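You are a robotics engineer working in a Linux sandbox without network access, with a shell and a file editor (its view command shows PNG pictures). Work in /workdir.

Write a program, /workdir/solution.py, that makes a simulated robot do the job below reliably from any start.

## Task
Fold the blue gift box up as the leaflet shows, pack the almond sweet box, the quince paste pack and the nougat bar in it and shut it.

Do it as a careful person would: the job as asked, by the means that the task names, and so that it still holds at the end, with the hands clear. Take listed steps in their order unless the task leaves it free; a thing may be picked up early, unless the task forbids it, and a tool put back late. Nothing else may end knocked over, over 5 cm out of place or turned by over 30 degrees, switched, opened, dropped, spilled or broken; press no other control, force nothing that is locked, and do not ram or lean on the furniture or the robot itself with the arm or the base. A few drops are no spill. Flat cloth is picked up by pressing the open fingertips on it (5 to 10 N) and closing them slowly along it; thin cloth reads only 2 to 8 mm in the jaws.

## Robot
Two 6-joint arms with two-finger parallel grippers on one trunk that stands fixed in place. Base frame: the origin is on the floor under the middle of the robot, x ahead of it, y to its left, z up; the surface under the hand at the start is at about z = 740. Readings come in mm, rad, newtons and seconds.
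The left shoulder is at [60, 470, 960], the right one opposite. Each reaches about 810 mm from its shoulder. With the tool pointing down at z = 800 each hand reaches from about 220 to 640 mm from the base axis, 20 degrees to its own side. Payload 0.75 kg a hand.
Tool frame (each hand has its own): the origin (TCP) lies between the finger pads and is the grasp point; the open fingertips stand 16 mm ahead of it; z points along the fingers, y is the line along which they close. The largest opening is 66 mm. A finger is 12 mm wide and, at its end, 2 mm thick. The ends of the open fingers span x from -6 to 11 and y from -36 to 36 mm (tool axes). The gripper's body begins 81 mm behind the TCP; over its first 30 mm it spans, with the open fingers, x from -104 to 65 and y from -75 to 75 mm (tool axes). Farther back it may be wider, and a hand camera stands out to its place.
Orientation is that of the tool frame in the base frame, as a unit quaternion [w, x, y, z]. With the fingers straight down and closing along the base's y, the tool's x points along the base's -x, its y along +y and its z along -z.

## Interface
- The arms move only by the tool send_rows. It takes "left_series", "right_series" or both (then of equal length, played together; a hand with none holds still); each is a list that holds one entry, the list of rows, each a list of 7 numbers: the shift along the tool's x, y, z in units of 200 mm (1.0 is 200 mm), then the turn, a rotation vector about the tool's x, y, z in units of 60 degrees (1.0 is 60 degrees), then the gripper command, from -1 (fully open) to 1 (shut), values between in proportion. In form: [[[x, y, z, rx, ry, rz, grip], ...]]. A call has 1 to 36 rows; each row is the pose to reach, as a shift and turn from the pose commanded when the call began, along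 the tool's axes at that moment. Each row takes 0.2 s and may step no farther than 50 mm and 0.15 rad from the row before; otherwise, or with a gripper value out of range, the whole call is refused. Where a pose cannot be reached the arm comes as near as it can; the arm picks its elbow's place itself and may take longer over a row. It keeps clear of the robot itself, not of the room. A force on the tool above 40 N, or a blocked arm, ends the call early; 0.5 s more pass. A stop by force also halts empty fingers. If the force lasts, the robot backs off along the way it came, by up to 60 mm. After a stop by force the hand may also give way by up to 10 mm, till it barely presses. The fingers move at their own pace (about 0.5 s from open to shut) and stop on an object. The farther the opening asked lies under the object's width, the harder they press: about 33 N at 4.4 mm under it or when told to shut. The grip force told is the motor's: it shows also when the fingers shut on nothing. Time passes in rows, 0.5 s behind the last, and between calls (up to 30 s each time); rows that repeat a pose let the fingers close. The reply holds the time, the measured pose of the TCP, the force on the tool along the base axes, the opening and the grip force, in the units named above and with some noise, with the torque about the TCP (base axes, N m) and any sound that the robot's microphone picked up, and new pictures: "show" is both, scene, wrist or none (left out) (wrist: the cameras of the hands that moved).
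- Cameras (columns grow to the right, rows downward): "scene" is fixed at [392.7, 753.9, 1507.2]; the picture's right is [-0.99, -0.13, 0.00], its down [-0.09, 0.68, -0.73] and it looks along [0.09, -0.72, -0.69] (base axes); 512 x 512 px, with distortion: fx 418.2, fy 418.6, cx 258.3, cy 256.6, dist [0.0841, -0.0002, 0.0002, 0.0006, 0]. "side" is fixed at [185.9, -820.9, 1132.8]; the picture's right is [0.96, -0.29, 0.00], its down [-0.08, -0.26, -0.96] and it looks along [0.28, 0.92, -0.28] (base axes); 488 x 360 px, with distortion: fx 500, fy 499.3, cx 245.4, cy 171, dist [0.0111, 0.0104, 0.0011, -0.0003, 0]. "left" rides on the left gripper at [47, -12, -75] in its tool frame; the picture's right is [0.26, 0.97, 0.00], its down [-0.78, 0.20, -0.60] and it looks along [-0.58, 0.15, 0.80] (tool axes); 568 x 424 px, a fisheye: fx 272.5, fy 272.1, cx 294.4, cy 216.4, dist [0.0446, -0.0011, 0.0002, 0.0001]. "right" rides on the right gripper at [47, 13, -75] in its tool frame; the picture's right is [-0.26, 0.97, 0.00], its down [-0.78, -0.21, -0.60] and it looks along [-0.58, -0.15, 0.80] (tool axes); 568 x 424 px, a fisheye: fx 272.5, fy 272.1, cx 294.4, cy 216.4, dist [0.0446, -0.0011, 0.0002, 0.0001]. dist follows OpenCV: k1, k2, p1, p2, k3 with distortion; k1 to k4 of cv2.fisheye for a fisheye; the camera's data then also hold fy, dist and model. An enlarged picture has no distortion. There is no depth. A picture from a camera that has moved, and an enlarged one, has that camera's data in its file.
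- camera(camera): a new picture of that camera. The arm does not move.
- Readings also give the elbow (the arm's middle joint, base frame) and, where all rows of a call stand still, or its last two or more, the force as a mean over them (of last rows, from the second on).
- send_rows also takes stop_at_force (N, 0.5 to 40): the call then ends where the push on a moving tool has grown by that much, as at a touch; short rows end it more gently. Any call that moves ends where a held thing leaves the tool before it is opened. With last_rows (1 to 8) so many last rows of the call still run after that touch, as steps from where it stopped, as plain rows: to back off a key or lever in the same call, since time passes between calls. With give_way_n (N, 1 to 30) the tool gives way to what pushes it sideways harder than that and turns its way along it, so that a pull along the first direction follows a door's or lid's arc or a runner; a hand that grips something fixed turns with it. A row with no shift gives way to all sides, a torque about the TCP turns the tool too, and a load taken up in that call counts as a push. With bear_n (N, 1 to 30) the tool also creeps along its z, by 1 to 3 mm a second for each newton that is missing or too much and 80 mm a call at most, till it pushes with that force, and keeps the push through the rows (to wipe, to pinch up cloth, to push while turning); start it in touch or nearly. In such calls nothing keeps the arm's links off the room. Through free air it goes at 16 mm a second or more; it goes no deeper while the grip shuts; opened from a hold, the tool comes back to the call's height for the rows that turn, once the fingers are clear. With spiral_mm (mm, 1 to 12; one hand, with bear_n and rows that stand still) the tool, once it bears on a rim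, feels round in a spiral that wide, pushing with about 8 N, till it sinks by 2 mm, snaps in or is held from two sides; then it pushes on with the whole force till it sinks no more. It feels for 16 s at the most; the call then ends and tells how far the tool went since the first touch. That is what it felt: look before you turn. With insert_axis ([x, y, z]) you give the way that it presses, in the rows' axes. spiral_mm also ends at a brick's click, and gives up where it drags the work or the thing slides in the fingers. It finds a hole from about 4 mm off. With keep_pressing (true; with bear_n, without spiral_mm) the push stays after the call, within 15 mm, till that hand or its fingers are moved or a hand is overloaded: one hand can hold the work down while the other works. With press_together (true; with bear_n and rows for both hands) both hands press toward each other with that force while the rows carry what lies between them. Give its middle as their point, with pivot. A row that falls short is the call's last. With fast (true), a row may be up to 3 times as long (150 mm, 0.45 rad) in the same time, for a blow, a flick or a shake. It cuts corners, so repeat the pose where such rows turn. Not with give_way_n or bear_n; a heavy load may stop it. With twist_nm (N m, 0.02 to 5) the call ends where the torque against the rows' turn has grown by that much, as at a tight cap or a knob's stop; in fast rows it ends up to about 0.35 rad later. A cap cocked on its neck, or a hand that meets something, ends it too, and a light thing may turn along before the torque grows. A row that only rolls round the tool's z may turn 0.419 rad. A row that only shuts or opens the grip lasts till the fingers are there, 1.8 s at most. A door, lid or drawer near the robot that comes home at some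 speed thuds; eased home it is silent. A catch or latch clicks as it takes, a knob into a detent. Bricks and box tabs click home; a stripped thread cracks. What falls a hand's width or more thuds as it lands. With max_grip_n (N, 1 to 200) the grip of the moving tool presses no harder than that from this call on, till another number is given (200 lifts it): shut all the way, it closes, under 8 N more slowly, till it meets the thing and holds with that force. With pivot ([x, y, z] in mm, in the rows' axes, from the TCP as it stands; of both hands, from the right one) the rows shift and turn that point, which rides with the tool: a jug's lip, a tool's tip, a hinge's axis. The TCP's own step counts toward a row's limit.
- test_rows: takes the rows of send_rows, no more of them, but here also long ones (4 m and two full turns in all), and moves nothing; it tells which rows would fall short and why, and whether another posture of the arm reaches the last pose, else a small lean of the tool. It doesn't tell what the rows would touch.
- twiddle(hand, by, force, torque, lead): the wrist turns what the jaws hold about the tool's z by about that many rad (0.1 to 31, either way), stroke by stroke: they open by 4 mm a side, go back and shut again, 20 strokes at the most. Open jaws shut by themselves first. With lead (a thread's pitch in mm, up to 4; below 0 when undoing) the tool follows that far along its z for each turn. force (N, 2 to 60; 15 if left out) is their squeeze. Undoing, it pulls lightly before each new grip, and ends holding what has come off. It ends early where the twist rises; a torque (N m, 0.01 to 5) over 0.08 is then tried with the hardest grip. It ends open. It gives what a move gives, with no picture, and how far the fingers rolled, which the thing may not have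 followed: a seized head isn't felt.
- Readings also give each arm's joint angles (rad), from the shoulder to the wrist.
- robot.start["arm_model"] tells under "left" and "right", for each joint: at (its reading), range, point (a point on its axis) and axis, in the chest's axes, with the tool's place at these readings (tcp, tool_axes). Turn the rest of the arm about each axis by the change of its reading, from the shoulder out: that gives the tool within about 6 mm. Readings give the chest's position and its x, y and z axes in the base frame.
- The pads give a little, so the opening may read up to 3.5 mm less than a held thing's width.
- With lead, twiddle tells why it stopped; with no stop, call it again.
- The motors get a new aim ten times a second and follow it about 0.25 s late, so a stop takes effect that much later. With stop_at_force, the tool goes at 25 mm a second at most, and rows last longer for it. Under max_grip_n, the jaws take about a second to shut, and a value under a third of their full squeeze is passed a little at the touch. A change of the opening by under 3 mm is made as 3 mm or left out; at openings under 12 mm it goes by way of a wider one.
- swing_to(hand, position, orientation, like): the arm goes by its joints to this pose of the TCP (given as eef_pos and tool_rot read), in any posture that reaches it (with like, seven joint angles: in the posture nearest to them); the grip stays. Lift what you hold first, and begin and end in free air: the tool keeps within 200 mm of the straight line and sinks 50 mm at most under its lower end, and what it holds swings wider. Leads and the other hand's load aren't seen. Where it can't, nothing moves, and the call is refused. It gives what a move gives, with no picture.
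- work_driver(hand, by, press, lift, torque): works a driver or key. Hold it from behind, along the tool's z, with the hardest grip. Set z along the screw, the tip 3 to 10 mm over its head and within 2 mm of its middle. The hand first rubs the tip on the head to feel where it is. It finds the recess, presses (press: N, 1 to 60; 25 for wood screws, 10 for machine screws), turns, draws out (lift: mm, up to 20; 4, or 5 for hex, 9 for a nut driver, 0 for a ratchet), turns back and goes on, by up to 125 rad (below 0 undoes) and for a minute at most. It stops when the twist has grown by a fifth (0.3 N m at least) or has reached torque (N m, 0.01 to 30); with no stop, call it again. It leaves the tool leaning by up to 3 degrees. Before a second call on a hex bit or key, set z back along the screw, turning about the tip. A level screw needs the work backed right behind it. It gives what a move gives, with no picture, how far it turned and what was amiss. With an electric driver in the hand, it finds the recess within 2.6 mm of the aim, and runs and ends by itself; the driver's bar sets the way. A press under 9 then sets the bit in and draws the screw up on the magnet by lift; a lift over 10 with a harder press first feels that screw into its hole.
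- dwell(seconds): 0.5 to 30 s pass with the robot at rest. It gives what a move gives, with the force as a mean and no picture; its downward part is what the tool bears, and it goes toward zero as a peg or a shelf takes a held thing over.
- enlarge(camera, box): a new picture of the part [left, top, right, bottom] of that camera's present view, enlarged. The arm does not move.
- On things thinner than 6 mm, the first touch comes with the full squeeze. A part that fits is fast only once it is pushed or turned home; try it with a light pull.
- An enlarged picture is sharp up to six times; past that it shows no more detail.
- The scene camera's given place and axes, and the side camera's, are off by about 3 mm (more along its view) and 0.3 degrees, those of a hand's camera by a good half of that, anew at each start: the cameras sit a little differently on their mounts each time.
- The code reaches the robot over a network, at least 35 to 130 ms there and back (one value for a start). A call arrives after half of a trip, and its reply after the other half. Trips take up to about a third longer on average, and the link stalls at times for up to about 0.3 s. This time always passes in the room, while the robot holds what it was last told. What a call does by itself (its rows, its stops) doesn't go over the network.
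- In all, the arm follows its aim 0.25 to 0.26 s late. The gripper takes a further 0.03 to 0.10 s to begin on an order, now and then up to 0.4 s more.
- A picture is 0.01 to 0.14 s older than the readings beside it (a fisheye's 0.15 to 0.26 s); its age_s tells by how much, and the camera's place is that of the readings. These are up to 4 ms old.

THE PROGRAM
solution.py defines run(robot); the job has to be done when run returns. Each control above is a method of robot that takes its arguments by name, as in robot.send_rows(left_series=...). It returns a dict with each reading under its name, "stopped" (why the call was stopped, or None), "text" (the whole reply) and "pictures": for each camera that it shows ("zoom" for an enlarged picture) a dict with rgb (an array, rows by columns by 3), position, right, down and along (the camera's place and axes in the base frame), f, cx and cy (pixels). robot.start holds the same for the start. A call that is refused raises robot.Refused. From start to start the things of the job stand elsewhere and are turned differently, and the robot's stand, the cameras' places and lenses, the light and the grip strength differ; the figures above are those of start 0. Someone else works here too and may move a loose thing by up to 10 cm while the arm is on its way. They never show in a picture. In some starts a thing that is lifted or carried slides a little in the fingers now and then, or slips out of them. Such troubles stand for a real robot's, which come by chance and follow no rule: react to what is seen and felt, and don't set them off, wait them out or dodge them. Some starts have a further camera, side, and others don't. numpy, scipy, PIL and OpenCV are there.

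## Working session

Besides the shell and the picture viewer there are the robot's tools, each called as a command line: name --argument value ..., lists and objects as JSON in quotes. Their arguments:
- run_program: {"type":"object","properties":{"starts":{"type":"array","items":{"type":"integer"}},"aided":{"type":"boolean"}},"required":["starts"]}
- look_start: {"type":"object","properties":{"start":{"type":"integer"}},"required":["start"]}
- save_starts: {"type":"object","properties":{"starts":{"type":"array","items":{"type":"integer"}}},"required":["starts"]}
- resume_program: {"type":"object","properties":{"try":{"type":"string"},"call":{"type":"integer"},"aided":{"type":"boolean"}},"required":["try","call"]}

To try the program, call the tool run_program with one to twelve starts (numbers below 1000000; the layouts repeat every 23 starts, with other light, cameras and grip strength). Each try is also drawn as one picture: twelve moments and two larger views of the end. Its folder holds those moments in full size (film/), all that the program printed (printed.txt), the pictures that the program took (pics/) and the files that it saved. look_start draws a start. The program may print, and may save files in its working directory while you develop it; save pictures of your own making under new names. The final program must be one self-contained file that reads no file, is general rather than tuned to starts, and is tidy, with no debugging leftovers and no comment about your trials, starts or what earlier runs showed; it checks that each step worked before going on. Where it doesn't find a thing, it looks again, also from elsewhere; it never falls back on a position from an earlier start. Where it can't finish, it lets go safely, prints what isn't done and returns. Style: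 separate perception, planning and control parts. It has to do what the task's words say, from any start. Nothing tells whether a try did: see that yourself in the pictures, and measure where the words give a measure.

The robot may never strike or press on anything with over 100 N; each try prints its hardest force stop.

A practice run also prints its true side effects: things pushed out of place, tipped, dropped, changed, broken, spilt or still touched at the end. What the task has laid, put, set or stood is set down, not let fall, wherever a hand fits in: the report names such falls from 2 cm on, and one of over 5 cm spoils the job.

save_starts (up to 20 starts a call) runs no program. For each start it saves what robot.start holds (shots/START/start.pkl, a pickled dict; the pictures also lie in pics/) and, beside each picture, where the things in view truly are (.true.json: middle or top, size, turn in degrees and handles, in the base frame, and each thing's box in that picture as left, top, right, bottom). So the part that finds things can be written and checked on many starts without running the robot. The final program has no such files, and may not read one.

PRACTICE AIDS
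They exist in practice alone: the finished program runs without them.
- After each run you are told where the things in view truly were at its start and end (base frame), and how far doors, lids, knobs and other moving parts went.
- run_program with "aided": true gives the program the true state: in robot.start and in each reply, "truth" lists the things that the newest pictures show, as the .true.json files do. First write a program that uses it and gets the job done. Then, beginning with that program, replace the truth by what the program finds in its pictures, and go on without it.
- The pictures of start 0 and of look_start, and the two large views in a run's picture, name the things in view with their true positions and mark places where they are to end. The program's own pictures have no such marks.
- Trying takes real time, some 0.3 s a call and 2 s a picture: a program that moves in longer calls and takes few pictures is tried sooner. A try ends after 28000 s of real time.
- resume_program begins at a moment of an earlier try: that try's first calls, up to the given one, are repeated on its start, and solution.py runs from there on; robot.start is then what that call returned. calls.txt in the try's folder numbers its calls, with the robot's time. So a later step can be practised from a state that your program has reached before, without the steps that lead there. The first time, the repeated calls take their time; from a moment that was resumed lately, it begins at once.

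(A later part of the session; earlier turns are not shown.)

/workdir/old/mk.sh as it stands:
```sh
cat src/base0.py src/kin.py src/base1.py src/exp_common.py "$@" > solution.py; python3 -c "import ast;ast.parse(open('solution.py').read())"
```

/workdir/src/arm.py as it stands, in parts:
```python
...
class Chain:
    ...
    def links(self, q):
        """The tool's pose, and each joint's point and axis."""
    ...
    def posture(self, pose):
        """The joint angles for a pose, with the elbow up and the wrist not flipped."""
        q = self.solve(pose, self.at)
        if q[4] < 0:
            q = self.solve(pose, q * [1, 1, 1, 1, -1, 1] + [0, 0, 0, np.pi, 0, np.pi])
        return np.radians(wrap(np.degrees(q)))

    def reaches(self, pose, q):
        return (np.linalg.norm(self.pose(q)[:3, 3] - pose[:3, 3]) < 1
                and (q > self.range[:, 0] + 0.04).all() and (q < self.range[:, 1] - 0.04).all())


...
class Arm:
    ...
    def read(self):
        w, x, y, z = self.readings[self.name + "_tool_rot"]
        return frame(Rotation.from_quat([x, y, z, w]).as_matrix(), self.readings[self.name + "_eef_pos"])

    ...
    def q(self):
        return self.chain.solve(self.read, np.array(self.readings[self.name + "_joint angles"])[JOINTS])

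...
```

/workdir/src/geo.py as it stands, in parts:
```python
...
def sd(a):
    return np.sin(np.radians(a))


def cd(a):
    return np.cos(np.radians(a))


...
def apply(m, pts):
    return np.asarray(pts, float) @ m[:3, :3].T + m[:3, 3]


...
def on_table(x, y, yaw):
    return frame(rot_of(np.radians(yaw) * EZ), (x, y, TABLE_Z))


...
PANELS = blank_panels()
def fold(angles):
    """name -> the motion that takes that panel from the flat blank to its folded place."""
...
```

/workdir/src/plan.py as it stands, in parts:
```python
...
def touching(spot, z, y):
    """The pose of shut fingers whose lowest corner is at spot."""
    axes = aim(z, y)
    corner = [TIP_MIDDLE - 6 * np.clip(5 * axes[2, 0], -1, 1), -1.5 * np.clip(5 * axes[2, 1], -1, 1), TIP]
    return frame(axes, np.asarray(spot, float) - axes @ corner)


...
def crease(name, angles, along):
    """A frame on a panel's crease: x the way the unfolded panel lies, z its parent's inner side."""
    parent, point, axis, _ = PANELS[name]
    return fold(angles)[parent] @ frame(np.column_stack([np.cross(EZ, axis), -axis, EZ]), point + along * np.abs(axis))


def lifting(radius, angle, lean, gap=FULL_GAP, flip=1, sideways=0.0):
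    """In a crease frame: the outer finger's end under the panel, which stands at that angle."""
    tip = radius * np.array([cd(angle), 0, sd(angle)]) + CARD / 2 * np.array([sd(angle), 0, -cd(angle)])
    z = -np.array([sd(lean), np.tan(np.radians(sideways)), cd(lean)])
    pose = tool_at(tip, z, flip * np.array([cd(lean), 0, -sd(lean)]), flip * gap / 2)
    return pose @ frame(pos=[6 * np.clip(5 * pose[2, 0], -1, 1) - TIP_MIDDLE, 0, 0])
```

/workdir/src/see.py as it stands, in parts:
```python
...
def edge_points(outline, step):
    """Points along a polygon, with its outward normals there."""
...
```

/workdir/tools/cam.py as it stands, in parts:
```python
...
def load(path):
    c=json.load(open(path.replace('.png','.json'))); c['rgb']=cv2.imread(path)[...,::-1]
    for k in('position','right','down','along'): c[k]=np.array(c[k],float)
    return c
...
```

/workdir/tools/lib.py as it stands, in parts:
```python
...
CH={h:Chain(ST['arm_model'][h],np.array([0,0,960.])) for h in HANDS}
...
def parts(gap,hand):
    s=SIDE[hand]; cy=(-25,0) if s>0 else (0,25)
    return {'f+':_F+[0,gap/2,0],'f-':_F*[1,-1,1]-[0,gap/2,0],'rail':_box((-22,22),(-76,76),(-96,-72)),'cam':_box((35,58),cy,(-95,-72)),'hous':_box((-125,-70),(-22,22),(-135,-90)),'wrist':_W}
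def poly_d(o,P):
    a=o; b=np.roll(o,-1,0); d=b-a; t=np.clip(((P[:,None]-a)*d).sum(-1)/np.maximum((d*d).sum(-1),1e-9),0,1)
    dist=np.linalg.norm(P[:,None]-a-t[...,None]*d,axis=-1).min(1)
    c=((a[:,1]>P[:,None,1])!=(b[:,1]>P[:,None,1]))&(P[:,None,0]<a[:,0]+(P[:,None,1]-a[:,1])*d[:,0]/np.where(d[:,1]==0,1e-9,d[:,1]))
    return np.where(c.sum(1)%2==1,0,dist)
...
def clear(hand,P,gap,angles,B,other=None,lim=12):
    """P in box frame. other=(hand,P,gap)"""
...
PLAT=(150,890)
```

```bash
cd /workdir; cat src/see.py src/job.py src/dev.py x/lib1.py; cat mk.sh
```

```text
# ---------------------------------------------------------------- perception: the flat blank
def blueness(rgb):
    return rgb[..., 2].astype(np.float32) - rgb[..., 0]


def finger_corners(gap, side):
    """Corners of one finger in the tool frame."""
    return np.array([(sx * x + (2.6 if z > 0 else 0), side * (gap / 2 + y), z) for sx in (1, -1)
                     for x, thick, z in ((6, 2, 16), (23, 24, -35), (27, 25, -48), (27, 25, -72))
                     for y in (0, thick)], float)


def fill_hull(mask, picture, corners, value=1):
    """Paints the outline of a convex body."""
    steps = np.linspace(0, 1, 6)[:, None, None, None]
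    pts = (corners[:, None] * steps + corners[None] * (1 - steps)).reshape(-1, 3)
    px = np.clip(picture.project(pts), -2000, 2000)
    cv2.fillConvexPoly(mask, cv2.convexHull(px.round().astype(np.int32)), value)


def finger_mask(picture):
    """1 where the camera's own fingers may be."""
    mask = np.zeros(picture.rgb.shape[:2], np.uint8)
    for side in (1, -1):
        fill_hull(mask, picture, apply(picture.tool, finger_corners(picture.gap, side)))
    return cv2.dilate(mask, np.ones((21, 21), np.uint8)).astype(np.float32)


def draw_blank(pose, scale, size):
    """The blank from above, in a square picture that has x along its columns."""
    image = np.zeros((size, size), np.uint8)
    for _, _, _, outline in PANELS.values():
        pts = (outline @ pose[:2, :2].T + pose[:2, 3]) / scale + size // 2
        cv2.fillPoly(image, [(16 * pts).round().astype(np.int32)], 1, shift=4)
    return image


def edge_points(outline, step):
    """Points along a polygon, with its outward normals there."""
    after = np.roll(outline, -1, axis=0)
    sign = np.sign(np.sum(outline[:, 0] * after[:, 1] - outline[:, 1] * after[:, 0]))
    for a, b in zip(outline, after):
        length = np.linalg.norm(b - a)
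        n = max(1, int(length / step))
        for s in (np.arange(n) + 0.5) / n if length > 5 else ():
            yield a + s * (b - a), sign * np.array([b[1] - a[1], a[0] - b[0]]) / length


def blank_edges():
    """Points on the cut edges of the flat blank's upper face, and the normals there."""
    image = draw_blank(np.eye(4), 0.5, 1200)
    points, normals = [], []
    for _, _, _, outline in PANELS.values():
        for p, n in edge_points(outline, 4):
            x, y = (2 * (p + np.outer((1, 2, 3.5), n)) + 600).round().astype(int).T
            on_tab = abs(p[1]) > 219 and 16 < abs(p[0]) < 43
            if not on_tab and not image[y, x].any():
                points.append([*p, CARD])
                normals.append([*n, 0])
    for su in (1, -1):
        for sv in (1, -1):
            for u in np.linspace(20, 39.4, 6):
                points += [[su * u, sv * 79.7, CARD], [su * u, sv * 84.3, CARD]]
                normals += [[0, sv, 0], [0, -sv, 0]]
    return np.array(points), np.array(normals, float)


BLANK_POINTS, BLANK_NORMALS = blank_edges()


def spot_blank(picture):
    """Roughly where the flat blank lies, and how much of it shows there (0 to 1)."""
    scale, half, corner = 5.0, 62, np.array([-150.0, -550.0])
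    x, y = np.meshgrid(corner[0] + scale * np.arange(230), corner[1] + scale * np.arange(290))
    px = picture.project(np.stack([x, y, np.full_like(x, TABLE_Z)], -1))
    seen = picture.holds(px) & (picture.sample(finger_mask(picture), px) < 0.5)
    blue = picture.sample(blueness(picture.rgb), px)
    evidence = (np.clip((blue - 10) / 25, -1, 1) * seen).astype(np.float32)
    best = (-1, None)
    for yaw in range(-180, 180, 3):
        shape = draw_blank(on_table(0, 0, yaw), scale, 2 * half + 1)
        template = 2.0 * shape - cv2.dilate(shape, np.ones((9, 9), np.uint8))
        _, score, _, at = cv2.minMaxLoc(cv2.matchTemplate(evidence, template.astype(np.float32), cv2.TM_CCORR))
        if score / np.abs(template).sum() > best[0]:
            best = (score / np.abs(template).sum(), on_table(*(corner + scale * (np.array(at) + half)), yaw))
    return best[1], best[0]


def twist(x):
    """A small motion: three shifts (mm) and three turns (hundredths of a radian)."""
    return frame(rot_of(x[3:] / 100), x[:3])


def blue_borders(picture, blue, hidden, px, normals, reach):
    """How far along each normal the nearest end of blue lies, and whether there is one."""
    t = np.arange(-reach - 3, reach + 3.01, 0.5)
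    lines = px[:, None] + t[:, None] * normals[:, None]
    value = np.clip(picture.sample(blue, lines), 0, None)
    hid = picture.sample(hidden, lines) > 0.01
    over = value[:, 6:] - value[:, :-6] / 2
    ends = (value[:, :-12] > 25) & (over[:, :-6] >= 0) & (over[:, 1:-5] < 0) & ~hid[:, 12:] & ~hid[:, :-12]
    i, k = np.arange(len(px)), np.argmin(np.where(ends, np.abs(t[6:-6]), np.inf), axis=1)
    part = over[i, k] / np.maximum(over[i, k] - over[i, k + 1], 1e-6)
    return t[6:-6][k] + 0.5 * np.clip(part, 0, 1), ends[i, k] & picture.holds(px, 6)


def fit_blank(picture, guess):
    """The blank's pose as the camera sees it, that pose's weight, and the share of edges that fit."""
    blue, hidden, seen = blueness(picture.rgb), finger_mask(picture), inv(picture.pose) @ guess
    for reach in (30, 24, 18, 12, 8, 5, 3, 3, 2):
        px = picture.pixels(apply(seen, BLANK_POINTS))
        along = picture.pixels(apply(seen, BLANK_POINTS + 0.5 * np.cross(EZ, BLANK_NORMALS))) - px
        normals = along[:, ::-1] * [-1, 1] / np.linalg.norm(along, axis=1)[:, None]
        away, found = blue_borders(picture, blue, hidden, px, normals, reach)
        if found.sum() < 40:
            return seen, np.zeros((6, 6)), 0.0
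        points, target, n = BLANK_POINTS[found], (px + away[:, None] * normals)[found], normals[found]

        def misfit(x):
            return ((picture.pixels(apply(twist(x) @ seen, points)) - target) * n).sum(1)

        for _ in range(4):
            r = misfit(np.zeros(6))
            jac = np.stack([(misfit(0.01 * e) - r) / 0.01 for e in np.eye(6)], 1)
            w = (1 + (r / max(0.5, reach / 4)) ** 2) ** -2
            weight = jac.T @ (jac * w[:, None])
            seen = twist(-np.linalg.solve(weight + 0.05 * reach * np.eye(6), jac.T @ (w * r))) @ seen
    showing = picture.holds(px, 6) & (picture.sample(hidden, px[None])[0] < 0.01)
    return seen, weight, (np.abs(r) < 1).sum() / max(showing.sum(), 120)


def finger_tips(hand):
    """The corners of the open fingers that stand out in that hand's picture (tool frame)."""
    return np.array([[8.1, 33 * SIDE[hand], 15.3], [8.9, -33 * SIDE[hand], 13.7]])


def find_tips(pictures):
    """The pixels of finger_tips in pictures taken by one open hand."""
    image = np.median([p.rgb.max(-1) for p in pictures], axis=0).astype(np.uint8)
    first, r, out = pictures[0], 24, []
    for tip in finger_tips(first.hand):
        x, y = first.project(apply(first.tool, tip)).round().astype(int)
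        patch = cv2.resize(image[y - r:y + r + 1, x - r:x + r + 1], None, fx=4, fy=4, interpolation=cv2.INTER_CUBIC)
        dark = cv2.threshold(patch, 0, 1, cv2.THRESH_BINARY_INV + cv2.THRESH_OTSU)[1]
        _, labels, stats, _ = cv2.connectedComponentsWithStats(
            cv2.morphologyEx(dark, cv2.MORPH_OPEN, np.ones((5, 5), np.uint8)))
        rows, cols = np.nonzero(labels == 1 + np.argmax(stats[1:, 4]))
        ahead = -0.6 * np.sign(tip[1]) * cols - rows
        end = ahead > ahead.max() - 3
        out.append(np.array([cols[end].mean(), rows[end].mean()]) / 4 - 0.375 + [x - r, y - r])
    return np.array(out)


def calibrate(arms, views):
    """Fits the arms' joint offsets and camera mounts to views of the blank.

    A view is (picture, the blank as seen, weight, the number of the blank's place).
    Returns the blank's last place and the worst disagreement among the views (mm).
    """
    spread = np.r_[np.radians([1, 0.5, 0.5, 2.5, 2.5, 3]), 1.2, 1.2, 1.2, 0.3, 0.3, 0.3]
    places = {view[3]: view[0].pose @ view[1] for view in views}
    order = sorted(places)
    roots = [np.linalg.cholesky(np.linalg.inv(4 * np.linalg.inv(view[2]) + 0.02 * np.eye(6))).T for view in views]
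    taken = {hand: [view[0] for view in views if view[0].hand == hand] for hand in HANDS}
    tips = {hand: find_tips(pictures) for hand, pictures in taken.items() if pictures}

    def errors(x):
        own = dict(zip(HANDS, x[:24].reshape(2, 12) * spread))
        for picture, seen, _, place in views:
            p = own[picture.hand]
            camera = arms[picture.hand].camera_pose(picture.q, picture.given, p[:6], twist(p[6:]))
            e = inv(camera) @ on_table(*x[24:].reshape(-1, 3)[order.index(place)]) @ inv(seen)
            yield np.r_[e[:3, 3], 100 * vec_of(e[:3, :3])]

    def misfit(x):
        out = [x[:24]] + [root @ e for root, e in zip(roots, errors(x))]
        for hand, p in zip(HANDS, x[:24].reshape(2, 12) * spread):
            if hand in tips:
                px = taken[hand][0].pixels(apply(inv(arms[hand].camera @ twist(p[6:])), finger_tips(hand)))
                out.append((px - tips[hand]).ravel() / 0.6)
        return np.concatenate(out)

    start = np.concatenate([np.zeros(24)] + [[*places[k][:2, 3], yaw_of(places[k])] for k in order])
    x = least_squares(misfit, start, loss="cauchy", f_scale=3.0, max_nfev=20).x
    for hand, p in zip(HANDS, x[:24].reshape(2, 12) * spread):
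        arms[hand].recalibrate(p[:6], twist(p[6:]))
    return on_table(*x[-3:]), [np.linalg.norm(root @ e) for root, e in zip(roots, errors(x))]


# ---------------------------------------------------------------- the job
class Job:
    def __init__(self, robot):
        self.robot, self.readings = robot, dict(robot.start)
        self.arms = {hand: Arm(robot, self.readings, hand) for hand in HANDS}
        self.left, self.right = self.arms["left"], self.arms["right"]
        self.box = on_table(350, 150, 0)
        self.angles = {}

    def at(self, arm, pose):
        """A pose planned for the left hand in the box frame, as that arm has to take it."""
        return self.box @ for_hand(arm.name, pose)

    def park(self, arm):
        rise = max(0, 960 - arm.goal[2, 3])
        if rise:
            arm.shift(rise * EZ)
        arm.travel(parked(arm.name), gap=FULL_GAP)

    def survey(self):
        """Finds the blank, and calibrates both hands on it."""
        views = []
        self.park(self.right)
        for arm in (self.left, self.right):
            for out, back, roll, distance in SURVEY[arm.name]:
                y = np.clip(self.box[1, 3] + 20, 140, 220) if arm is self.left else -np.clip(self.box[1, 3] - 80, 20, 110)
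                spot = [380, y, TABLE_Z]
                arm.travel(for_hand(arm.name, viewing(rolled(out, back, roll), spot, distance)))
                picture = arm.look()
                seen, weight, share = fit_blank(picture, spot_blank(picture)[0])
                if share > 0.6:
                    views.append((picture, seen, weight, 0))
                    if len(views) == 1:
                        found = picture.pose @ seen
                        self.box = on_table(*found[:2, 3], yaw_of(found))
            self.park(arm)
        self.box, worst = calibrate(self.arms, views)
        note("views", len(views), np.array(worst), self.box[:2, 3], yaw_of(self.box))


# ================================================================ DEV
import pickle, base64, time, traceback
np.set_printoptions(precision=1, suppress=True, linewidth=200)
def note(*a): print(*[round(float(x),1) if isinstance(x,(float,np.floating)) else x for x in a])
class Proxy:
    def __init__(s, r, n=0): s.r=r; s.n=n; s.start=r.start; s.Refused=r.Refused; s.last=r.start; s.trace=False; s.job=None
    def __getattr__(s, k):
        f=getattr(s.r,k)
        def g(**kw):
            s.n+=1; out=f(**kw)
            if 'truth' in out: s.last=out
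            for l in out['text'].split('\n'):
                if any(w in l.lower() for w in('sound','click','heard','thud','short','buckl')): print('   !',s.n,l[:150])
            if out.get('stopped'): print('   stop',s.n,out['stopped'][:90])
            return out
        return g
def short(n): return ''.join(w[0] for w in n.split()).upper() if ' ' in n else n
TN={'front wall':'front','back wall':'back','wall top':'rim','outer wall':'outer','inner wall':'inner','lid wing':'wing','tuck flap':'tuck'}
def truth_angles(j):
    o={}
    for t in j.robot.last.get('truth',[]):
        if 'now' in t:
            n=t['name'].replace('blue gift box ','')
            for a,b in TN.items(): n=n.replace(a,b)
            o[n]=t['now']
    return o
def truth_box(j):
    T={t['name']:t for t in j.robot.last.get('truth',[])}; t=T.get('blue gift box')
    if t is None: return None,0
    ax=[(np.degrees(np.arctan2(T[k]['axis'][1],T[k]['axis'][0]))+d) for k,d in(('blue gift box front wall',-90),('blue gift box back wall',90),('blue gift box left outer wall',0)) if k in T]
    y=t['yaw']+90; y=y+np.mean([wrap(a-y) for a in ax]) if ax else y
    return on_table(t['centre'][0],t['centre'][1],y),t['tilt']
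def sync(j):
    B,_=truth_box(j); j.box=j.G@B; j.angles.update({k:v for k,v in truth_angles(j).items() if k in PANELS})
def say(j,arm,tag='',across=0):
    B,tilt=truth_box(j); A=truth_angles(j); d=inv(j.box)@getattr(j,'G',np.eye(4))@B if B is not None else np.eye(4)
    print(f'#{j.robot.n}',tag,arm.name[0],apply(inv(j.box)@arm.pose,[0,across*arm.side*arm.gap/2,TIP]),'F',(j.box[:3,:3].T@arm.force).round(0).astype(int),'g%.0f'%arm.gap,
          'dB',np.r_[d[:2,3],yaw_of(d)].round(0).astype(int),'t%.0f'%tilt if tilt else '',' '.join(f'{short(k)}={v:.0f}' for k,v in sorted(A.items()) if abs(v)>1.5))
def save(j,name):
    st={k:v for k,v in j.__dict__.items() if k not in('robot','readings','arms','left','right')}
    arms={h:{k:v for k,v in a.__dict__.items() if k not in('robot','readings','chain')} for h,a in j.arms.items()}
    start={k:j.robot.start[k] for k in('arm_model','chest position')}; start['pictures']={h:{**j.robot.start['pictures'][h],'rgb':np.zeros((424,568,0))} for h in HANDS}
    pickle.dump((j.robot.n,st,arms,start,{k:v for k,v in j.readings.items() if k not in('pictures','truth','text')}),open(f'state_{name}.pkl','wb'))
    print(f'== saved {name} at call {j.robot.n} t={j.readings["time_s"]}')
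def shot(j,cam='side',c=(0,0,50),r=170):
    d=j.cams.get(cam) or j.cams['scene']; cam=cam if cam in j.cams else 'scene'; p=Picture(d); x,y=p.project(apply(j.box,c)); k=p.focal[0]*r/np.linalg.norm(apply(j.box,c)-p.pose[:3,3]); w,h=p.size
    j.robot.enlarge(camera=cam,box=[int(max(0,x-k)),int(max(0,y-k*h/w)),int(min(w,x+k)),int(min(h,y+k*h/w))])
def begin(robot):
    if STATE is None:
        j=Job(Proxy(robot)); j.cams={k:{**v,'rgb':np.zeros(v['rgb'].shape[:2]+(0,))} for k,v in robot.start['pictures'].items() if k in('scene','side')}; return j
    n,st,arms,start,rd=pickle.loads(base64.b64decode(STATE)); p=Proxy(robot,n); p.start={**rd,**robot.start,**start}
    j=Job(p); j.__dict__.update(st)
    for h in arms: j.arms[h].__dict__.update(arms[h])
    return j
def run(robot):
    j=begin(robot)
    try: experiment(j)
    except Exception: print(traceback.format_exc()[-900:])
def hold(j,arm,uv,out,back,f=20,y=[1,0,0]):
    P=j.at(arm,touching([*uv,3.5],leaning(out,back),y))
    arm.travel(frame(pos=[0,0,60])@P,then=[frame(pos=[0,0,6])@P],gap=0)
    arm.move([P,P],push=[[0,0,-2],[0,0,-f]],step=3); say(j,arm,'hold'); sync(j)
def pry(j,arm,name,along,L,lean,N=10,angles=(10,25,50),flip=1,sideways=0):
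    C=j.box@crease(name,j.angles,along); X,Z=C[:3,0],C[:3,2]
    def O(r,a,dz=0): return frame(pos=[0,0,dz])@C@lifting(r,a,lean,flip=flip,sideways=sideways)
    arm.travel(O(L+7,0,50),then=[O(L+7,0,8)],gap=66); arm.settle()
    arm.move([O(L+6,0,1),O(L+5,0,1),O(L-1,0,1)],push=[-3*Z,-3*X-3*Z,-3*X-3*Z],step=3,stay=1); say(j,arm,'in',1)
    arm.goal=arm.pose; arm.move(arm.goal,push=-N*X-3*Z); say(j,arm,'load',1)
    C=frame(pos=(arm.pose-O(L,0,0))[:3,3])@C; arm.goal=arm.pose
    a0=0
    for a1 in angles:
        A=np.linspace(a0,a1,max(2,int((a1-a0)/4))+1)[1:]; a0=a1
        arm.move([O(L,a) for a in A],push=[-N*(cd(a)*X+sd(a)*Z)+1.0*(cd(a)*Z-sd(a)*X) for a in A],step=6); say(j,arm,f'{a1}',1)
    return O
def up(j,*arms):
    for a in arms: a.move([a.goal,frame(pos=[0,0,70])@a.goal])
def under(j,arm,name,along,L,lean,path,flip=1,sideways=0,gap=40,fresh=True):
    C=j.box@crease(name,{},along); X,Z=C[:3,0],C[:3,2]
    def O(r,a,dz=0): return frame(pos=[0,0,dz])@C@lifting(r,a,lean,gap,flip=flip,sideways=sideways)
    arm.travel(O(L+10,0,40),then=[O(L+10,0,8)],gap=gap); arm.settle()
    arm.move([O(L+9,0,1),O(L+8,0,1),O(L-4,0,1)],push=[-2*Z,-2*X-2*Z,-2*X-2*Z],step=3,stay=1); say(j,arm,'under',1)
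    r0,a0=L-4,0
    for r1,a1 in path:
        S=np.linspace(0,1,int((a1-a0)/6)+2)[1:]; A=a0+S*(a1-a0)
        arm.move([O(r0+s*(r1-r0),a) for s,a in zip(S,A)],push=[-2*max(0,1-a/50)*X+1.5*(cd(a)*Z-sd(a)*X) for a in A],step=8); say(j,arm,f'{a1}',1); r0,a0=r1,a1
    return O
def drag(j,arm,uv,roll,path,f=15,gap=60):
    H=tool_at([*uv,3],-EZ,[-sd(roll),cd(roll),0])@frame(pos=[-TIP_MIDDLE,0,0])
    P=j.box@H
    arm.travel(frame(pos=[0,0,70])@P,then=[frame(pos=[0,0,8])@P],gap=gap)
    arm.move([P,P],push=[[0,0,-2],[0,0,-f]],step=3); say(j,arm,'press')
    for B in path:
        G=[b@H for b in spaced(j.box,[B],20,.12)]; D=np.diff([g[:3,3] for g in [arm.goal]+G],axis=0)
        arm.move(G,push=[.55*f*unit(d)-f*EZ for d in D],step=20); j.box=B; say(j,arm,'drag')
    arm.move([arm.goal,frame(pos=[0,0,60])@arm.goal]); say(j,arm,'up'); sync(j)
def hold2(j,arm,uv,least=0,az=None,f=20,roll=1):
    spot=apply(j.box,[*uv,3.5]); to=arm.chain.points[1]-spot
    d=unit(to*[1,1,0]) if az is None else j.box[:3,:3]@[cd(az),sd(az),0]
    for lean in range(least,52,2):
        z=-(sd(lean)*d+cd(lean)*EZ)
        if np.linalg.norm(to+216*z)<560: break
    y=np.cross(EZ,d)*roll
    P=touching(spot,z,y)
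    arm.travel(frame(pos=[0,0,60])@P,then=[frame(pos=[0,0,6])@P],gap=0)
    arm.move([P,P],push=[[0,0,-2],[0,0,-f]],step=3); say(j,arm,f'hold{lean}'); sync(j)
#!/bin/sh
# mk.sh experiment.py [state.pkl]
cd /workdir; cat src/geo.py src/see.py src/arm.py src/plan.py src/job.py src/dev.py > solution.py
if [ -n "$2" ]; then echo "STATE='$(base64 -w0 $2)'" >> solution.py; python3 -c "import pickle,sys;print('resume call',pickle.load(open('$2','rb'))[0])"; else echo "STATE=None" >> solution.py; fi
cat $1 >> solution.py; python3 -m py_compile solution.py
```

```bash
cd /workdir; cat x/e9.py | sed -n '48,200p'; echo ------; cat x/e10.py | sed -n '48,200p'; echo -----; cat tools/dry.py tools/lib.py; ls runs; ls start0 start0/pics
```

```text
def experiment(j):
    L,R=j.left,j.right
    hold2(j,R,(-35,0),roll=-1)
    O=pry(j,L,'lid',0,166.4,15,N=7,angles=(28,42,55))
    L.move([L.goal,O(182,55),O(195,45),O(200,25),O(200,10,10)],step=15); say(j,L,'off',1); save(j,'pried')
    def T(u,z,lean,gap=60): return j.box@tool_at([u,0,z],[-sd(lean),0,-cd(lean)],[cd(lean),0,-sd(lean)],gap/2)@frame(pos=[-TIP_MIDDLE,0,0])
    X=j.box[:3,0]
    L.move([T(305,25,30),T(298,10,50)],gap=60); L.settle(); say(j,L,'behind',1)
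    L.move([T(296,4,50),T(268,4,50)],step=5); say(j,L,'under',1)
    L.move([T(262,30,56),T(250,64,65)],step=8); say(j,L,'lift',1)
    def G(th,al,s=90,up=0): return j.box@crease('lid',{'back':th},0)@turn(-EY,al-th)@tool_at([s,0,up],-EX,-EZ)@frame(pos=[-TIP_MIDDLE,0,0])
    L.move(G(12,25,up=28),step=8); say(j,L,'in',1)
    L.move([G(12,25,up=g/2-1.5) for g in(45,30,15,3)],gap=[45,30,15,0],stay=3); say(j,L,'grip'); save(j,'grip')
    for th,al in((30,28),(60,28),(90,28),(115,28),(138,28),(110,35),(86,35)):
        if L.move([G(a,al) for a in np.linspace(truth_angles(j).get('back',th),th,5)[1:]],step=8,free=False): break
        say(j,L,f'{th}/{al-th}')
        if th==138: shot(j,c=(50,0,50))
    L.move([G(86,35,up=-g/2+1.5) for g in(15,30,40)],gap=[15,30,40]); L.move(G(86,35,200,-10),step=15); say(j,L,'off'); shot(j,c=(50,0,50)); save(j,'back')
------
def experiment(j):
    L,R=j.left,j.right
    def G(th,al,s=90,up=0): return j.box@crease('lid',{'back':th},0)@turn(-EY,al-th)@tool_at([s,0,up],-EX,-EZ)@frame(pos=[-TIP_MIDDLE,0,0])
    X=j.box[:3,0]; t0,a0=12,25
    def go(th,al,pull=0,perp=0):
        nonlocal t0,a0
        S=np.linspace(0,1,int(max(abs(th-t0),abs(al-a0))/7)+2)[1:]; T=t0+S*(th-t0); A=a0+S*(al-a0); t0,a0=th,al
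        L.move([G(t,a) for t,a in zip(T,A)],push=[pull*(cd(a)*X+sd(a)*EZ)+perp*(cd(t)*EZ-sd(t)*X) for t,a in zip(T,A)],step=10); say(j,L,f'{th}/{al-th}')
    def free(th,al):
        go(th,al); L.jaws(60); say(j,L,'free'); j.robot.dwell(seconds=3); say(j,L,'later'); L.jaws(0)
    go(35,35,3,1.5); go(55,35,3,2); go(60,22,2,2); go(90,25,0,3); go(135,35,0,3)
    free(80,35)
    go(135,35,0,3); j.robot.dwell(seconds=6); free(80,35)
    go(155,45,0,3); free(95,45)
-----
"""kinematic dry run of solution.py (dev only): reach, limits, table/platform/hand clearance"""
import pickle,sys,os,base64
exec(open('/workdir/tools/lib.py').read())
from scipy.spatial import cKDTree
ns={'__name__':'sol'}; exec(compile(open('/workdir/solution.py').read(),'solution.py','exec'),ns)
class Mock:
    class Refused(Exception): pass
    def __init__(s):
        s.start=dict(ST); s.t=0; s.n=0
        if ns.get('STATE'):
            _,st,arms,start,rd=pickle.loads(base64.b64decode(ns['STATE'])); s.start.update(rd); s.start.update({k:v for k,v in start.items() if k!='pictures'}); s.off={h:arms[h]['offset'] for h in HANDS}
        else: s.off={h:np.zeros(6) for h in HANDS}
        s.ch={h:Chain(s.start['arm_model'][h],np.array(s.start['chest position'])) for h in HANDS}
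        s.q={h:np.array(s.start[h+'_joint angles'])[[0,1,3,4,5,6]] for h in HANDS}; s.cmd={h:s.ch[h].pose(s.q[h]) for h in HANDS}; s.gap={h:66 for h in HANDS}
        s.start.pop('truth',None); s.worst={}
    def out(s):
        o={'time_s':s.t,'stopped':None,'text':'','pictures':ST['pictures']}
        for h in HANDS:
            P=s.ch[h].pose(s.q[h]); o[h+'_eef_pos']=P[:3,3]; o[h+'_tool_rot']=np.roll(Rotation.from_matrix(P[:3,:3]).as_quat(),1)
            o[h+'_joint angles']=np.insert(s.q[h],2,0); o[h+'_finger_gap']=s.gap[h]; o[h+'_wrist_force']=[0,0,0]; o[h+'_grasp_force']=0
        return o
    def body(s,h):
        P,pts,_=s.ch[h].links(s.q[h]+s.off[h]); G={k:apply(P,v[::3]) for k,v in parts(s.gap[h],h).items()}
        G['fore']=np.array([pts[2]*a+pts[4]*(1-a) for a in np.linspace(0,1,15)]); return G
    def send_rows(s,**kw):
        s.n+=1; bad={}
        def flag(k,v):
            bad[k]=min(bad.get(k,1e9),v)
        for h in HANDS:
            if h+'_series' not in kw: continue
            rows=kw[h+'_series'][0]; assert len(rows)<=36; base=s.cmd[h]; o=s.body('left' if h=='right' else 'right'); tr={k:cKDTree(v) for k,v in o.items()}
            for r in rows:
                P=base@frame(rot_of(np.array(r[3:6])*np.pi/3),np.array(r[:3])*200); q=s.ch[h].solve(P,s.q[h]); s.gap[h]=(1-r[6])*33
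                if not s.ch[h].reaches(P,q): flag(h+' UNREACH q%s'%np.degrees(q).round(-1).astype(int),0)
                if np.abs(q-s.q[h]).max()>.45: flag(h+' jump J5=%d'%np.degrees(q[4]).round(-1),-np.degrees(np.abs(q-s.q[h]).max()))
                s.q[h]=q; s.cmd[h]=P; s.t+=.2
                for k,X in s.body(h).items():
                    rr=32 if k=='fore' else 0
                    if k[:2] not in('f+','f-') and X[:,2].min()-rr<752: flag(f'{h} {k}/table',X[:,2].min()-rr-740)
                    d=np.hypot(np.maximum(X[:,0]-PLAT[0],0),np.maximum(X[:,2]-PLAT[1],0)).min()-rr
                    if d<25: flag(f'{h} {k}/plat',d)
                    for k2,t in tr.items():
                        d=t.query(X)[0].min()-rr-(32 if k2=='fore' else 0)
                        if d<25: flag(f'{h} {k}/other {k2}',d)
        s.t+=.5
        if bad: print('   DRY',' | '.join(f'{k} {v:.0f}' for k,v in list(bad.items())[:5]))
        return s.out()
    def __getattr__(s,k): return lambda **kw: s.out()
os.makedirs('/tmp/dry',exist_ok=True); os.chdir('/tmp/dry')
ns['STIFFNESS']=ns['STIFFNESS']*(1 if '-k' in sys.argv else 1e6)
ns['sync']=lambda j,**k:None
if '-v' not in sys.argv: ns['say']=lambda j,arm,tag='',*a,**k:print(tag,end='; ')
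ns['run'](Mock())
"""exec the parts into one namespace + clearance model (dev only)"""
import os,pickle
for _f in ('geo','see','arm','plan'):
    if os.path.exists(f'/workdir/src/{_f}.py'): exec(compile(open(f'/workdir/src/{_f}.py').read(),_f,'exec'))
np.set_printoptions(precision=1,suppress=True,linewidth=200)
ST=pickle.load(open('/workdir/shots/0/start.pkl','rb'))
CH={h:Chain(ST['arm_model'][h],np.array([0,0,960.])) for h in HANDS}
def _box(x,y,z,d=6):
    g=[np.linspace(a,b,max(2,int((b-a)/d)+1)) for a,b in(x,y,z)]; P=np.stack(np.meshgrid(*g),-1).reshape(-1,3)
    return P[((P==P.min(0))|(P==P.max(0))).any(1)]
def _finger():
    P=[]
    for z in np.arange(16,-73,-3.):
        w=np.interp(z,[-72,-48,16],[27,27,6]); t=np.interp(z,[-72,-35,16],[25,24,1.8])
        c=np.interp(z,[-48,16],[0,2.6])
        for x in np.linspace(-w,w,max(3,int(w/2))): P+=[(x+c,0,z),(x+c,t,z)]
        for y in np.linspace(0,t,max(2,int(t/4))): P+=[(w+c,y,z),(c-w,y,z)]
    return np.array(P)
_F=_finger(); _a=np.linspace(0,6.28,20)
_W=np.array([(36*np.cos(a),36*np.sin(a),z) for a in _a for z in np.arange(-96,-240,-10)])
def parts(gap,hand):
    s=SIDE[hand]; cy=(-25,0) if s>0 else (0,25)
    return {'f+':_F+[0,gap/2,0],'f-':_F*[1,-1,1]-[0,gap/2,0],'rail':_box((-22,22),(-76,76),(-96,-72)),'cam':_box((35,58),cy,(-95,-72)),'hous':_box((-125,-70),(-22,22),(-135,-90)),'wrist':_W}
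def poly_d(o,P):
    a=o; b=np.roll(o,-1,0); d=b-a; t=np.clip(((P[:,None]-a)*d).sum(-1)/np.maximum((d*d).sum(-1),1e-9),0,1)
    dist=np.linalg.norm(P[:,None]-a-t[...,None]*d,axis=-1).min(1)
    c=((a[:,1]>P[:,None,1])!=(b[:,1]>P[:,None,1]))&(P[:,None,0]<a[:,0]+(P[:,None,1]-a[:,1])*d[:,0]/np.where(d[:,1]==0,1e-9,d[:,1]))
    return np.where(c.sum(1)%2==1,0,dist)
def short(n): return ''.join(w[0] for w in n.split()).upper() if ' ' in n else n
def clear(hand,P,gap,angles,B,other=None,lim=12):
    """P in box frame. other=(hand,P,gap)"""
    out=[]; F=fold(angles); W=B@P; q=CH[hand].posture(W); ok=CH[hand].reaches(W,q); pts=CH[hand].links(q)[1]
    G={k:apply(P,v) for k,v in parts(gap,hand).items()}
    G['fore']=apply(inv(B),np.array([pts[2]*s+pts[4]*(1-s) for s in np.linspace(0,1,15)]))
    for k,X in G.items():
        r=32 if k=='fore' else 0
        if X[:,2].min()-r<lim: out.append('%s/table %.0f'%(k,X[:,2].min()-r))
        Xw=apply(B,X); d=np.linalg.norm(np.stack([np.maximum(Xw[:,0]-PLAT[0],0),np.maximum(Xw[:,2]-PLAT[1],0)]),axis=0).min()-r
        if d<25: out.append('%s/plat %.0f'%(k,d))
        for n,(_,_,_,o) in PANELS.items():
            L=apply(inv(F[n]),X); near=(np.abs(L[:,2]-1.5)<lim+2+r)&(L[:,:2]>o.min(0)-lim-r).all(1)&(L[:,:2]<o.max(0)+lim+r).all(1)
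            if near.any():
                L=L[near]; d=np.hypot(poly_d(o,L[:,:2]),L[:,2]-1.5).min()-1.5-r
                if d<lim and (np.abs(F[n]-np.eye(4)).max()>1e-6): out.append('%s/%s %.0f'%(k,short(n),d))
    if other:
        from scipy.spatial import cKDTree
        for k2,v in parts(other[2],other[0]).items():
            t=cKDTree(apply(other[1],v))
            for k,X in G.items():
                d=t.query(X)[0].min()-(32 if k=='fore' else 0)
                if d<30: out.append('%s/O%s %.0f'%(k,k2,d))
    return ('' if ok else 'UNREACH ')+'q%s r%.0f '%(np.degrees(q).round().astype(int),np.linalg.norm(pts[4]-pts[1]))+' '.join(out)
PLAT=(150,890)
003_start0
004_start0
005_start0
006_start0
007_start0
008_start0
009_start0
010_start0
011_start0
012_start0
013_start0
014_start0
014_start18
015_start0
015_start18
016_start0
016_start7
017_start0
018_start0
019_start0
020_start0
021_start0
022_start0
023_start0
024_start0
025_start0
026_start0
027_start0
028_start0
029_start0
030_start0
start0:
pics

start0/pics:
000_left.json
000_left.png
000_right.json
000_right.png
000_scene.json
000_scene.png
000_side.json
000_side.png
```

View /workdir/start0/pics/000_scene.png

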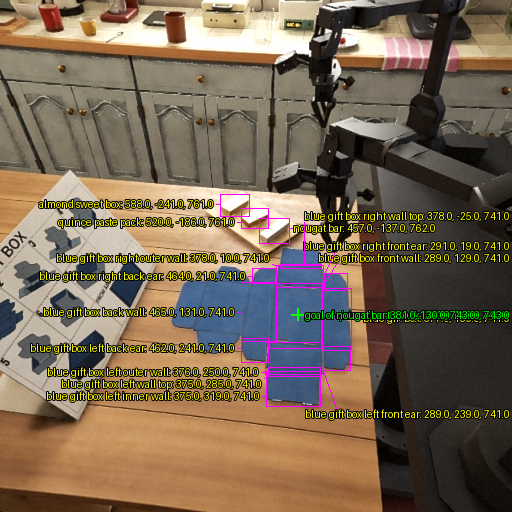

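```bash
cd /workdir; cat > tools/srch.py <<'E'
exec(open('/workdir/tools/lib.py').read())
from scipy.spatial import cKDTree
import itertools
def _fill(o,d=5):
    g=np.stack(np.meshgrid(np.arange(o[:,0].min(),o[:,0].max()+1,d),np.arange(o[:,1].min(),o[:,1].max()+1,d)),-1).reshape(-1,2)
    e=np.array([p for p,_ in edge_points(o,4)]+list(o)); P=np.vstack([g[poly_d(o,g)==0],e]); return np.c_[P,np.full(len(P),1.5)]
FILL={n:_fill(p[3]) for n,p in PANELS.items()}
def cloud(states,skip=()):
    out=[]
    for a in states:
        F=fold(a); out+=[apply(F[n],FILL[n]) for n in PANELS if np.abs(F[n]-np.eye(4)).max()>1e-6 and n not in skip]
    return cKDTree(np.vstack(out))
_PC={}
def body(hand,gap):
    if (hand,gap) not in _PC:
        p=parts(gap,hand); p={k:v[::2] for k,v in p.items()}; _PC[hand,gap]=(np.vstack(list(p.values())),np.concatenate([[k]*len(v) for k,v in p.items()]))
    return _PC[hand,gap]
def hands_tree(L): return cKDTree(np.vstack([apply(P,body(h,g)[0]) for h,P,g in L]))
def score(hand,P,gap,B,tree=None,others=None,tipfree=0,reach=590):
    """returns dict of clearances"""
    W=B@P; q=CH[hand].posture(W)
    if not CH[hand].reaches(W,q): return None
    pts=CH[hand].links(q)[1]; X0,names=body(hand,gap); X=apply(P,X0); o={}
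    if np.linalg.norm(pts[4]-pts[1])>reach: return None
    fore=np.array([pts[2]*s+pts[4]*(1-s) for s in np.linspace(0,1,10)])
    nf=X0[:,2]<-60; o['table']=X[nf,2].min()
    Xw=apply(B,X); f=lambda Y:np.hypot(np.maximum(Y[:,0]-PLAT[0],0),np.maximum(Y[:,2]-PLAT[1],0)).min()
    o['plat']=min(f(Xw),f(fore)-32)-15
    m=X0[:,2]<16-tipfree+1e-6
    if tree is not None:
        d=tree.query(X[m])[0]-1.5; o['box:'+names[m][d.argmin()]]=d.min()
    if others is not None: o['other']=others.query(X)[0].min()-15
    o['jl']=np.degrees(min((q-CH[hand].range[:,0]).min(),(CH[hand].range[:,1]-q).min()))*2
    o['j5']=np.degrees(abs(q[4]))*2-20
    return o
def best(cands,n=6):
    R=[(min(o.values()),k,o) for k,o in cands if o]; R.sort(key=lambda r:-r[0])
    for s,k,o in R[:n]: print(round(s),k,{a:int(b) for a,b in o.items()})
def lean_pose(spot,lean,az,roll):
    """lean from vertical toward azimuth az (box frame); tool x toward azimuth roll"""
    z=-np.array([sd(lean)*cd(az),sd(lean)*sd(az),cd(lean)]); x=np.array([cd(roll),sd(roll),0])
    return touching(spot,z,np.cross(z,x))
E
cat > /tmp/s1.py <<'E'
exec(open('/workdir/tools/srch.py').read())
B=on_table(390,165,90)
tree=cloud([{'back':b,'lid':l-b,'front':f} for b in(70,85) for l in(30,50) for f in(110,130,146)])
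C=crease('front',{},-30)
oth=hands_tree([('right',C@lifting(r,a,l,g,flip=1),g) for r,a,l,g in((63,0,15,66),(63,40,15,66),(55,60,35,0),(50,100,45,0),(50,145,45,0))])
print((B@C@lifting(63,0,15,66))[:3,:3])
best((((u,v,l,az,r),score('left',lean_pose([u,v,3.5],l,az,r),0,B,tree,oth)) for u in(15,22) for v in(40,70) for l in(0,15,25,35) for az in(70,90,110) for r in range(0,360,30)),10)
E
time python3 /tmp/s1.py; tail -20 runs/030_start0/printed.txt
```

```text
[[ 1.  -0.   0. ]
 [-0.  -1.   0.3]
 [ 0.  -0.3 -1. ]]
7 (22, 70, 15, 110, 330) {'table': 72, 'plat': 44, 'box:f-': 7, 'other': 9, 'jl': 84, 'j5': 48}
7 (22, 70, 25, 110, 330) {'table': 56, 'plat': 30, 'box:f+': 7, 'other': 18, 'jl': 82, 'j5': 53}
4 (22, 70, 35, 90, 120) {'table': 47, 'plat': 12, 'box:f-': 4, 'other': 20, 'jl': 8, 'j5': 42}
4 (15, 70, 15, 90, 330) {'table': 69, 'plat': 40, 'box:f+': 3, 'other': 12, 'jl': 86, 'j5': 35}
3 (15, 40, 25, 90, 330) {'table': 51, 'plat': 53, 'box:cam': 3, 'other': 5, 'jl': 83, 'j5': 31}
3 (15, 70, 25, 90, 330) {'table': 51, 'plat': 23, 'box:cam': 3, 'other': 28, 'jl': 86, 'j5': 32}
3 (22, 70, 15, 90, 330) {'table': 69, 'plat': 40, 'box:cam': 2, 'other': 15, 'jl': 87, 'j5': 33}
3 (22, 70, 35, 90, 0) {'table': 32, 'plat': 6, 'box:f+': 6, 'other': 2, 'jl': 83, 'j5': 43}
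2 (22, 70, 35, 110, 330) {'table': 37, 'plat': 13, 'box:f+': 2, 'other': 14, 'jl': 76, 'j5': 65}
2 (15, 70, 35, 70, 0) {'table': 33, 'plat': 12, 'box:cam': 1, 'other': 11, 'jl': 87, 'j5': 25}
#74 35/0 l [185.   -3.4  89.3] F [ 1 -6 -9] g3 dB [0 0 0]  back=24 lid=16
#75 55/-20 l [174.8  -3.  104.2] F [ 7 -5 -8] g3 dB [0 0 0]  back=35 lid=9 tuck=-4
#76 60/-38 l [185.5  -3.4  91.1] F [10  7  5] g4 dB [0 0 0]  back=36 lid=-2 tuck=-5
#77 90/-65 l [142.1  -4.7 106.5] F [ 8 -4 -1] g2 dB [ 0 -1  0]  back=88 lid=-62
#78 135/-100 l [ 89.   -5.1 100.4] F [3 1 1] g2 dB [ 0 -1  0]  back=134 lid=-99
#79 80/-45 l [142.2  -4.2 117.5] F [0 3 1] g2 dB [ 0 -1  0]  back=82 lid=-47
#80 free l [142.3  -4.2 117.5] F [ 0  1 -1] g60 dB [ 0 -1  0]  back=72 lid=-46
#81 later l [142.3  -4.2 117.5] F [ 0  1 -1] g60 dB [ 0 -1  0]  back=72 lid=-46
#83 135/-100 l [87.7 -4.7 99.6] F [3 2 5] g2 dB [ 0 -1  0]  back=132 lid=-97
#85 80/-45 l [141.6  -4.  115.5] F [-3  3  0] g2 dB [ 0 -1  0]  back=78 lid=-42
#86 free l [140.7  -2.4 116.4] F [-1  3  0] g60 dB [ 0 -1  0]  back=73 lid=-47
#87 later l [140.7  -2.4 116.4] F [-1  3  0] g60 dB [ 0 -1  0]  back=73 lid=-47
#89 155/-110 l [70.1 -4.  98.1] F [12 13 16] g2 dB [ 0 -1  0]  back=146 LBE=-21 lid=-102
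#90 95/-50 l [116.3  -2.9 128.5] F [-1 -8 -6] g2 dB [ 0 -1  0]  back=93 LBE=-10 lid=-47
#91 free l [116.4  -2.9 128.5] F [ 0 -1  0] g60 dB [ 0 -1  0]  back=83 LBE=-10 lid=-47
#92 later l [116.4  -2.9 128.5] F [ 0 -1  0] g60 dB [ 0 -1  0]  back=83 LBE=-10 lid=-47
real	0m17.680s
user	0m17.379s
sys	0m0.125s
```

```bash
cd /workdir; cat > /tmp/s1.py <<'E'
exec(open('/workdir/tools/srch.py').read())
B=on_table(390,165,90)
tree=cloud([{'back':b,'lid':l-b,'front':f} for b in(70,80) for l in(30,50) for f in(110,130,146)])
C=crease('front',{},-45)
oth=hands_tree([('right',C@lifting(r,a,l,g,flip=1),g) for r,a,l,g in((63,0,15,66),(63,40,15,66),(55,60,35,0),(50,100,45,0),(50,145,45,0))])
best((((u,v,l,az,r),score('left',lean_pose([u,v,3.5],l,az,r),0,B,tree,oth)) for u in(26,) for v in(70,80) for l in(15,22,30) for az in(90,105,120) for r in (300,315,330,345,0,120,135,150)),8)
for r,a,l,g in((70,0,15,66),(63,40,15,66),(55,60,35,0),(50,100,45,0),(50,145,45,0),(50,145,40,0)): print(clear('right',C@lifting(r,a,l,g,flip=1),g,{'back':75,'lid':-35,'front':a},B))
E
time python3 /tmp/s1.py
```

```text
11 (26, 70, 22, 120, 315) {'table': 61, 'plat': 14, 'box:f+': 11, 'other': 10, 'jl': 80, 'j5': 60}
11 (26, 80, 15, 120, 330) {'table': 73, 'plat': 37, 'box:f-': 10, 'other': 23, 'jl': 84, 'j5': 54}
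10 (26, 70, 15, 120, 330) {'table': 73, 'plat': 47, 'box:f+': 10, 'other': 20, 'jl': 82, 'j5': 54}
10 (26, 80, 30, 105, 345) {'table': 42, 'plat': 20, 'box:f+': 10, 'other': 34, 'jl': 83, 'j5': 52}
10 (26, 80, 15, 120, 315) {'table': 72, 'plat': 14, 'box:f-': 10, 'other': 13, 'jl': 84, 'j5': 54}
10 (26, 70, 30, 105, 330) {'table': 45, 'plat': 22, 'box:f-': 9, 'other': 24, 'jl': 82, 'j5': 52}
10 (26, 80, 30, 105, 330) {'table': 45, 'plat': 12, 'box:f-': 9, 'other': 24, 'jl': 83, 'j5': 52}
10 (26, 70, 30, 105, 345) {'table': 42, 'plat': 28, 'box:f+': 9, 'other': 24, 'jl': 82, 'j5': 52}
UNREACH q[  71  138   69   59 -175  -83] r530 f+/table -0 fore/table -342 fore/plat -32
UNREACH q[  54   76    9    9   82 -127] r606 f+/front 0
q[  49   57   53   32   46 -149] r566 f+/front 0 f-/front -1
q[  49   61   50   45   41 -158] r571 f+/front 0 f-/front -1
UNREACH q[  51   73   30   38   46 -148] r598 f+/front -0 f-/front 0
UNREACH q[ 52 -84   9 177  96  61] r606 f+/front -0 f-/front 0
real	0m4.684s
user	0m4.795s
sys	0m0.056s
```

```bash
cd /workdir; cat > /tmp/s1.py <<'E'
exec(open('/workdir/tools/srch.py').read())
B=on_table(390,165,90)
tree=cloud([{'back':b,'lid':l-b,'front':f} for b in(70,80) for l in(30,50) for f in(110,130,146)])
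C=crease('front',{},30)
path=((70,0,15,66),(63,40,15,66),(55,60,35,0),(50,100,45,0),(50,145,45,0))
for flip in(1,-1):
  print(flip)
  oth=hands_tree([('right',C@lifting(r,a,l,g,flip=flip),g) for r,a,l,g in path])
  best((((u,v,l,az,r),score('left',lean_pose([u,v,3.5],l,az,r),0,B,tree,oth)) for u in(26,) for v in(-70,) for l in(0,15,25) for az in(-90,-120) for r in range(0,360,30)),5)
  for r,a,l,g in path: print(clear('right',C@lifting(r,a,l,g,flip=flip),g,{'back':75,'lid':-35,'front':a},B))
E
time python3 /tmp/s1.py
```

```text
1
10 (26, -70, 15, -120, 30) {'table': 73, 'plat': 198, 'box:f+': 10, 'other': 19, 'jl': 34, 'j5': 134}
9 (26, -70, 15, -90, 0) {'table': 69, 'plat': 205, 'box:cam': 8, 'other': 28, 'jl': 36, 'j5': 127}
8 (26, -70, 15, -120, 0) {'table': 69, 'plat': 197, 'box:f+': 7, 'other': 20, 'jl': 33, 'j5': 134}
8 (26, -70, 0, -90, 0) {'table': 81, 'plat': 212, 'box:f+': 10, 'other': 7, 'jl': 53, 'j5': 86}
8 (26, -70, 0, -120, 0) {'table': 81, 'plat': 212, 'box:f+': 10, 'other': 7, 'jl': 53, 'j5': 86}
q[  58   59   52    9   57 -126] r568 f+/table -0
q[  60   61   40    8   67 -123] r587 f+/front 0
q[  55   48   73   35   35 -150] r519 f+/front 0 f-/front -1
q[  56   51   71   54   30 -166] r526 f+/front 0 f-/front -1
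q[  57   59   59   48   31 -158] r554 f+/front -0 f-/front 0
-1
7 (26, -70, 25, -120, 30) {'table': 57, 'plat': 170, 'box:f+': 7, 'other': 16, 'jl': 14, 'j5': 169}
7 (26, -70, 25, -120, 60) {'table': 54, 'plat': 170, 'box:rail': 7, 'other': 12, 'jl': 14, 'j5': 169}
7 (26, -70, 15, -120, 30) {'table': 73, 'plat': 198, 'box:f+': 10, 'other': 7, 'jl': 34, 'j5': 134}
5 (26, -70, 25, -120, 90) {'table': 57, 'plat': 170, 'box:f-': 5, 'other': 13, 'jl': 14, 'j5': 169}
4 (26, -70, 15, -90, 30) {'table': 69, 'plat': 206, 'box:f+': 4, 'other': 17, 'jl': 37, 'j5': 127}
q[58 60 50  9 58 54] r571 f-/table -0
q[59 62 37  8 68 57] r590 f-/front 0
q[55 48 72 35 35 30] r523 f+/front -1 f-/front 0
q[55 52 70 53 30 15] r529 f+/front -1 f-/front 0
q[57 60 58 47 32 23] r557 f+/front 0 f-/front -0
real	0m3.738s
user	0m3.849s
sys	0m0.076s
```

```bash
cd /workdir; cat tools/layouts.py; python3 tools/layouts.py | head -30; python3 - <<'E'
import json
t=json.load(open('/workdir/shots/3/pics/000_scene.true.json'))
print(type(t), [ (x['name']) for x in (t if isinstance(t,list) else t.get('things',[]))])
E
```

```text
import sys,pickle; sys.path.insert(0,'src')
from geo import *
ims=[]
for s in range(23):
    st=pickle.load(open(f'shots/{s}/start.pkl','rb')); p=Picture(st['pictures']['scene'])
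    X,Y=np.meshgrid(np.arange(950,50,-3.),np.arange(650,-500,-3.),indexing='ij')
    px=p.project(np.stack([X,Y,0*X+740],-1)); im=p.sample(p.rgb,px)[...,::-1].copy(); im[~p.holds(px,0)]=0
    for x in(200,400,600,800): cv2.line(im,(0,(950-x)//3),(8,(950-x)//3),(0,255,255))
    cv2.line(im,(650//3,0),(650//3,300),(0,255,255))
    cv2.putText(im,str(s)+(' S' if 'side' in st['pictures'] else ''),(5,20),0,.7,(0,255,0),2); ims.append(im)
ims.append(0*ims[0]); ims.append(0*ims[0])
cv2.imwrite('view/a.png',np.vstack([np.hstack(ims[i:i+5]) for i in range(0,25,5)]))
<class 'dict'> ['blue gift box', 'almond sweet box', 'blue gift box inside', 'quince paste pack', 'nougat bar', 'blue gift box right outer wall', 'blue gift box front wall', 'blue gift box back wall', 'blue gift box right wall top', 'blue gift box right front ear', 'blue gift box right back ear', 'blue gift box right inner wall', 'sweets board', 'blue gift box left outer wall', 'blue gift box right lid wing', 'blue gift box lid']
```

```bash
cd /workdir; cat > tools/lay2.py <<'E'
exec(open('/workdir/tools/lib.py').read())
import json,glob
def truth(s):
    T={}
    for f in glob.glob(f'/workdir/shots/{s}/pics/*.true.json'): T.update(json.load(open(f)))
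    return T
if __name__=='__main__':
  print(truth(3)['sweets board'],truth(3)['nougat bar'])
  for s in range(23):
    T=truth(s); o=f'{s:2d}'
    for k in('blue gift box','sweets board','almond sweet box','quince paste pack','nougat bar'):
        t=T.get(k)
        if t is None: o+=' |  -'; continue
        c=t.get('centre') or t.get('middle'); o+=' | %4d %4d %4d'%(c[0],c[1],t['yaw']+(90 if k[0]=='b' else 0))
        if k[0]=='s':
            P=apply(on_table(c[0],c[1],t['yaw']),[(a*t['size'][0]/2,b*t['size'][1]/2,0) for a in(1,-1) for b in(1,-1)]); i=P[:,1].argmax(); o+=' L(%4d %4d)'%tuple(P[i,:2])
    print(o)
E
python3 tools/lay2.py
```

```text
Traceback (most recent call last):
  File "/workdir/tools/lay2.py", line 8, in <module>
    print(truth(3)['sweets board'],truth(3)['nougat bar'])
          ~~~~~~~~^^^^^^^^^^^^^^^^
KeyError: 'sweets board'
```

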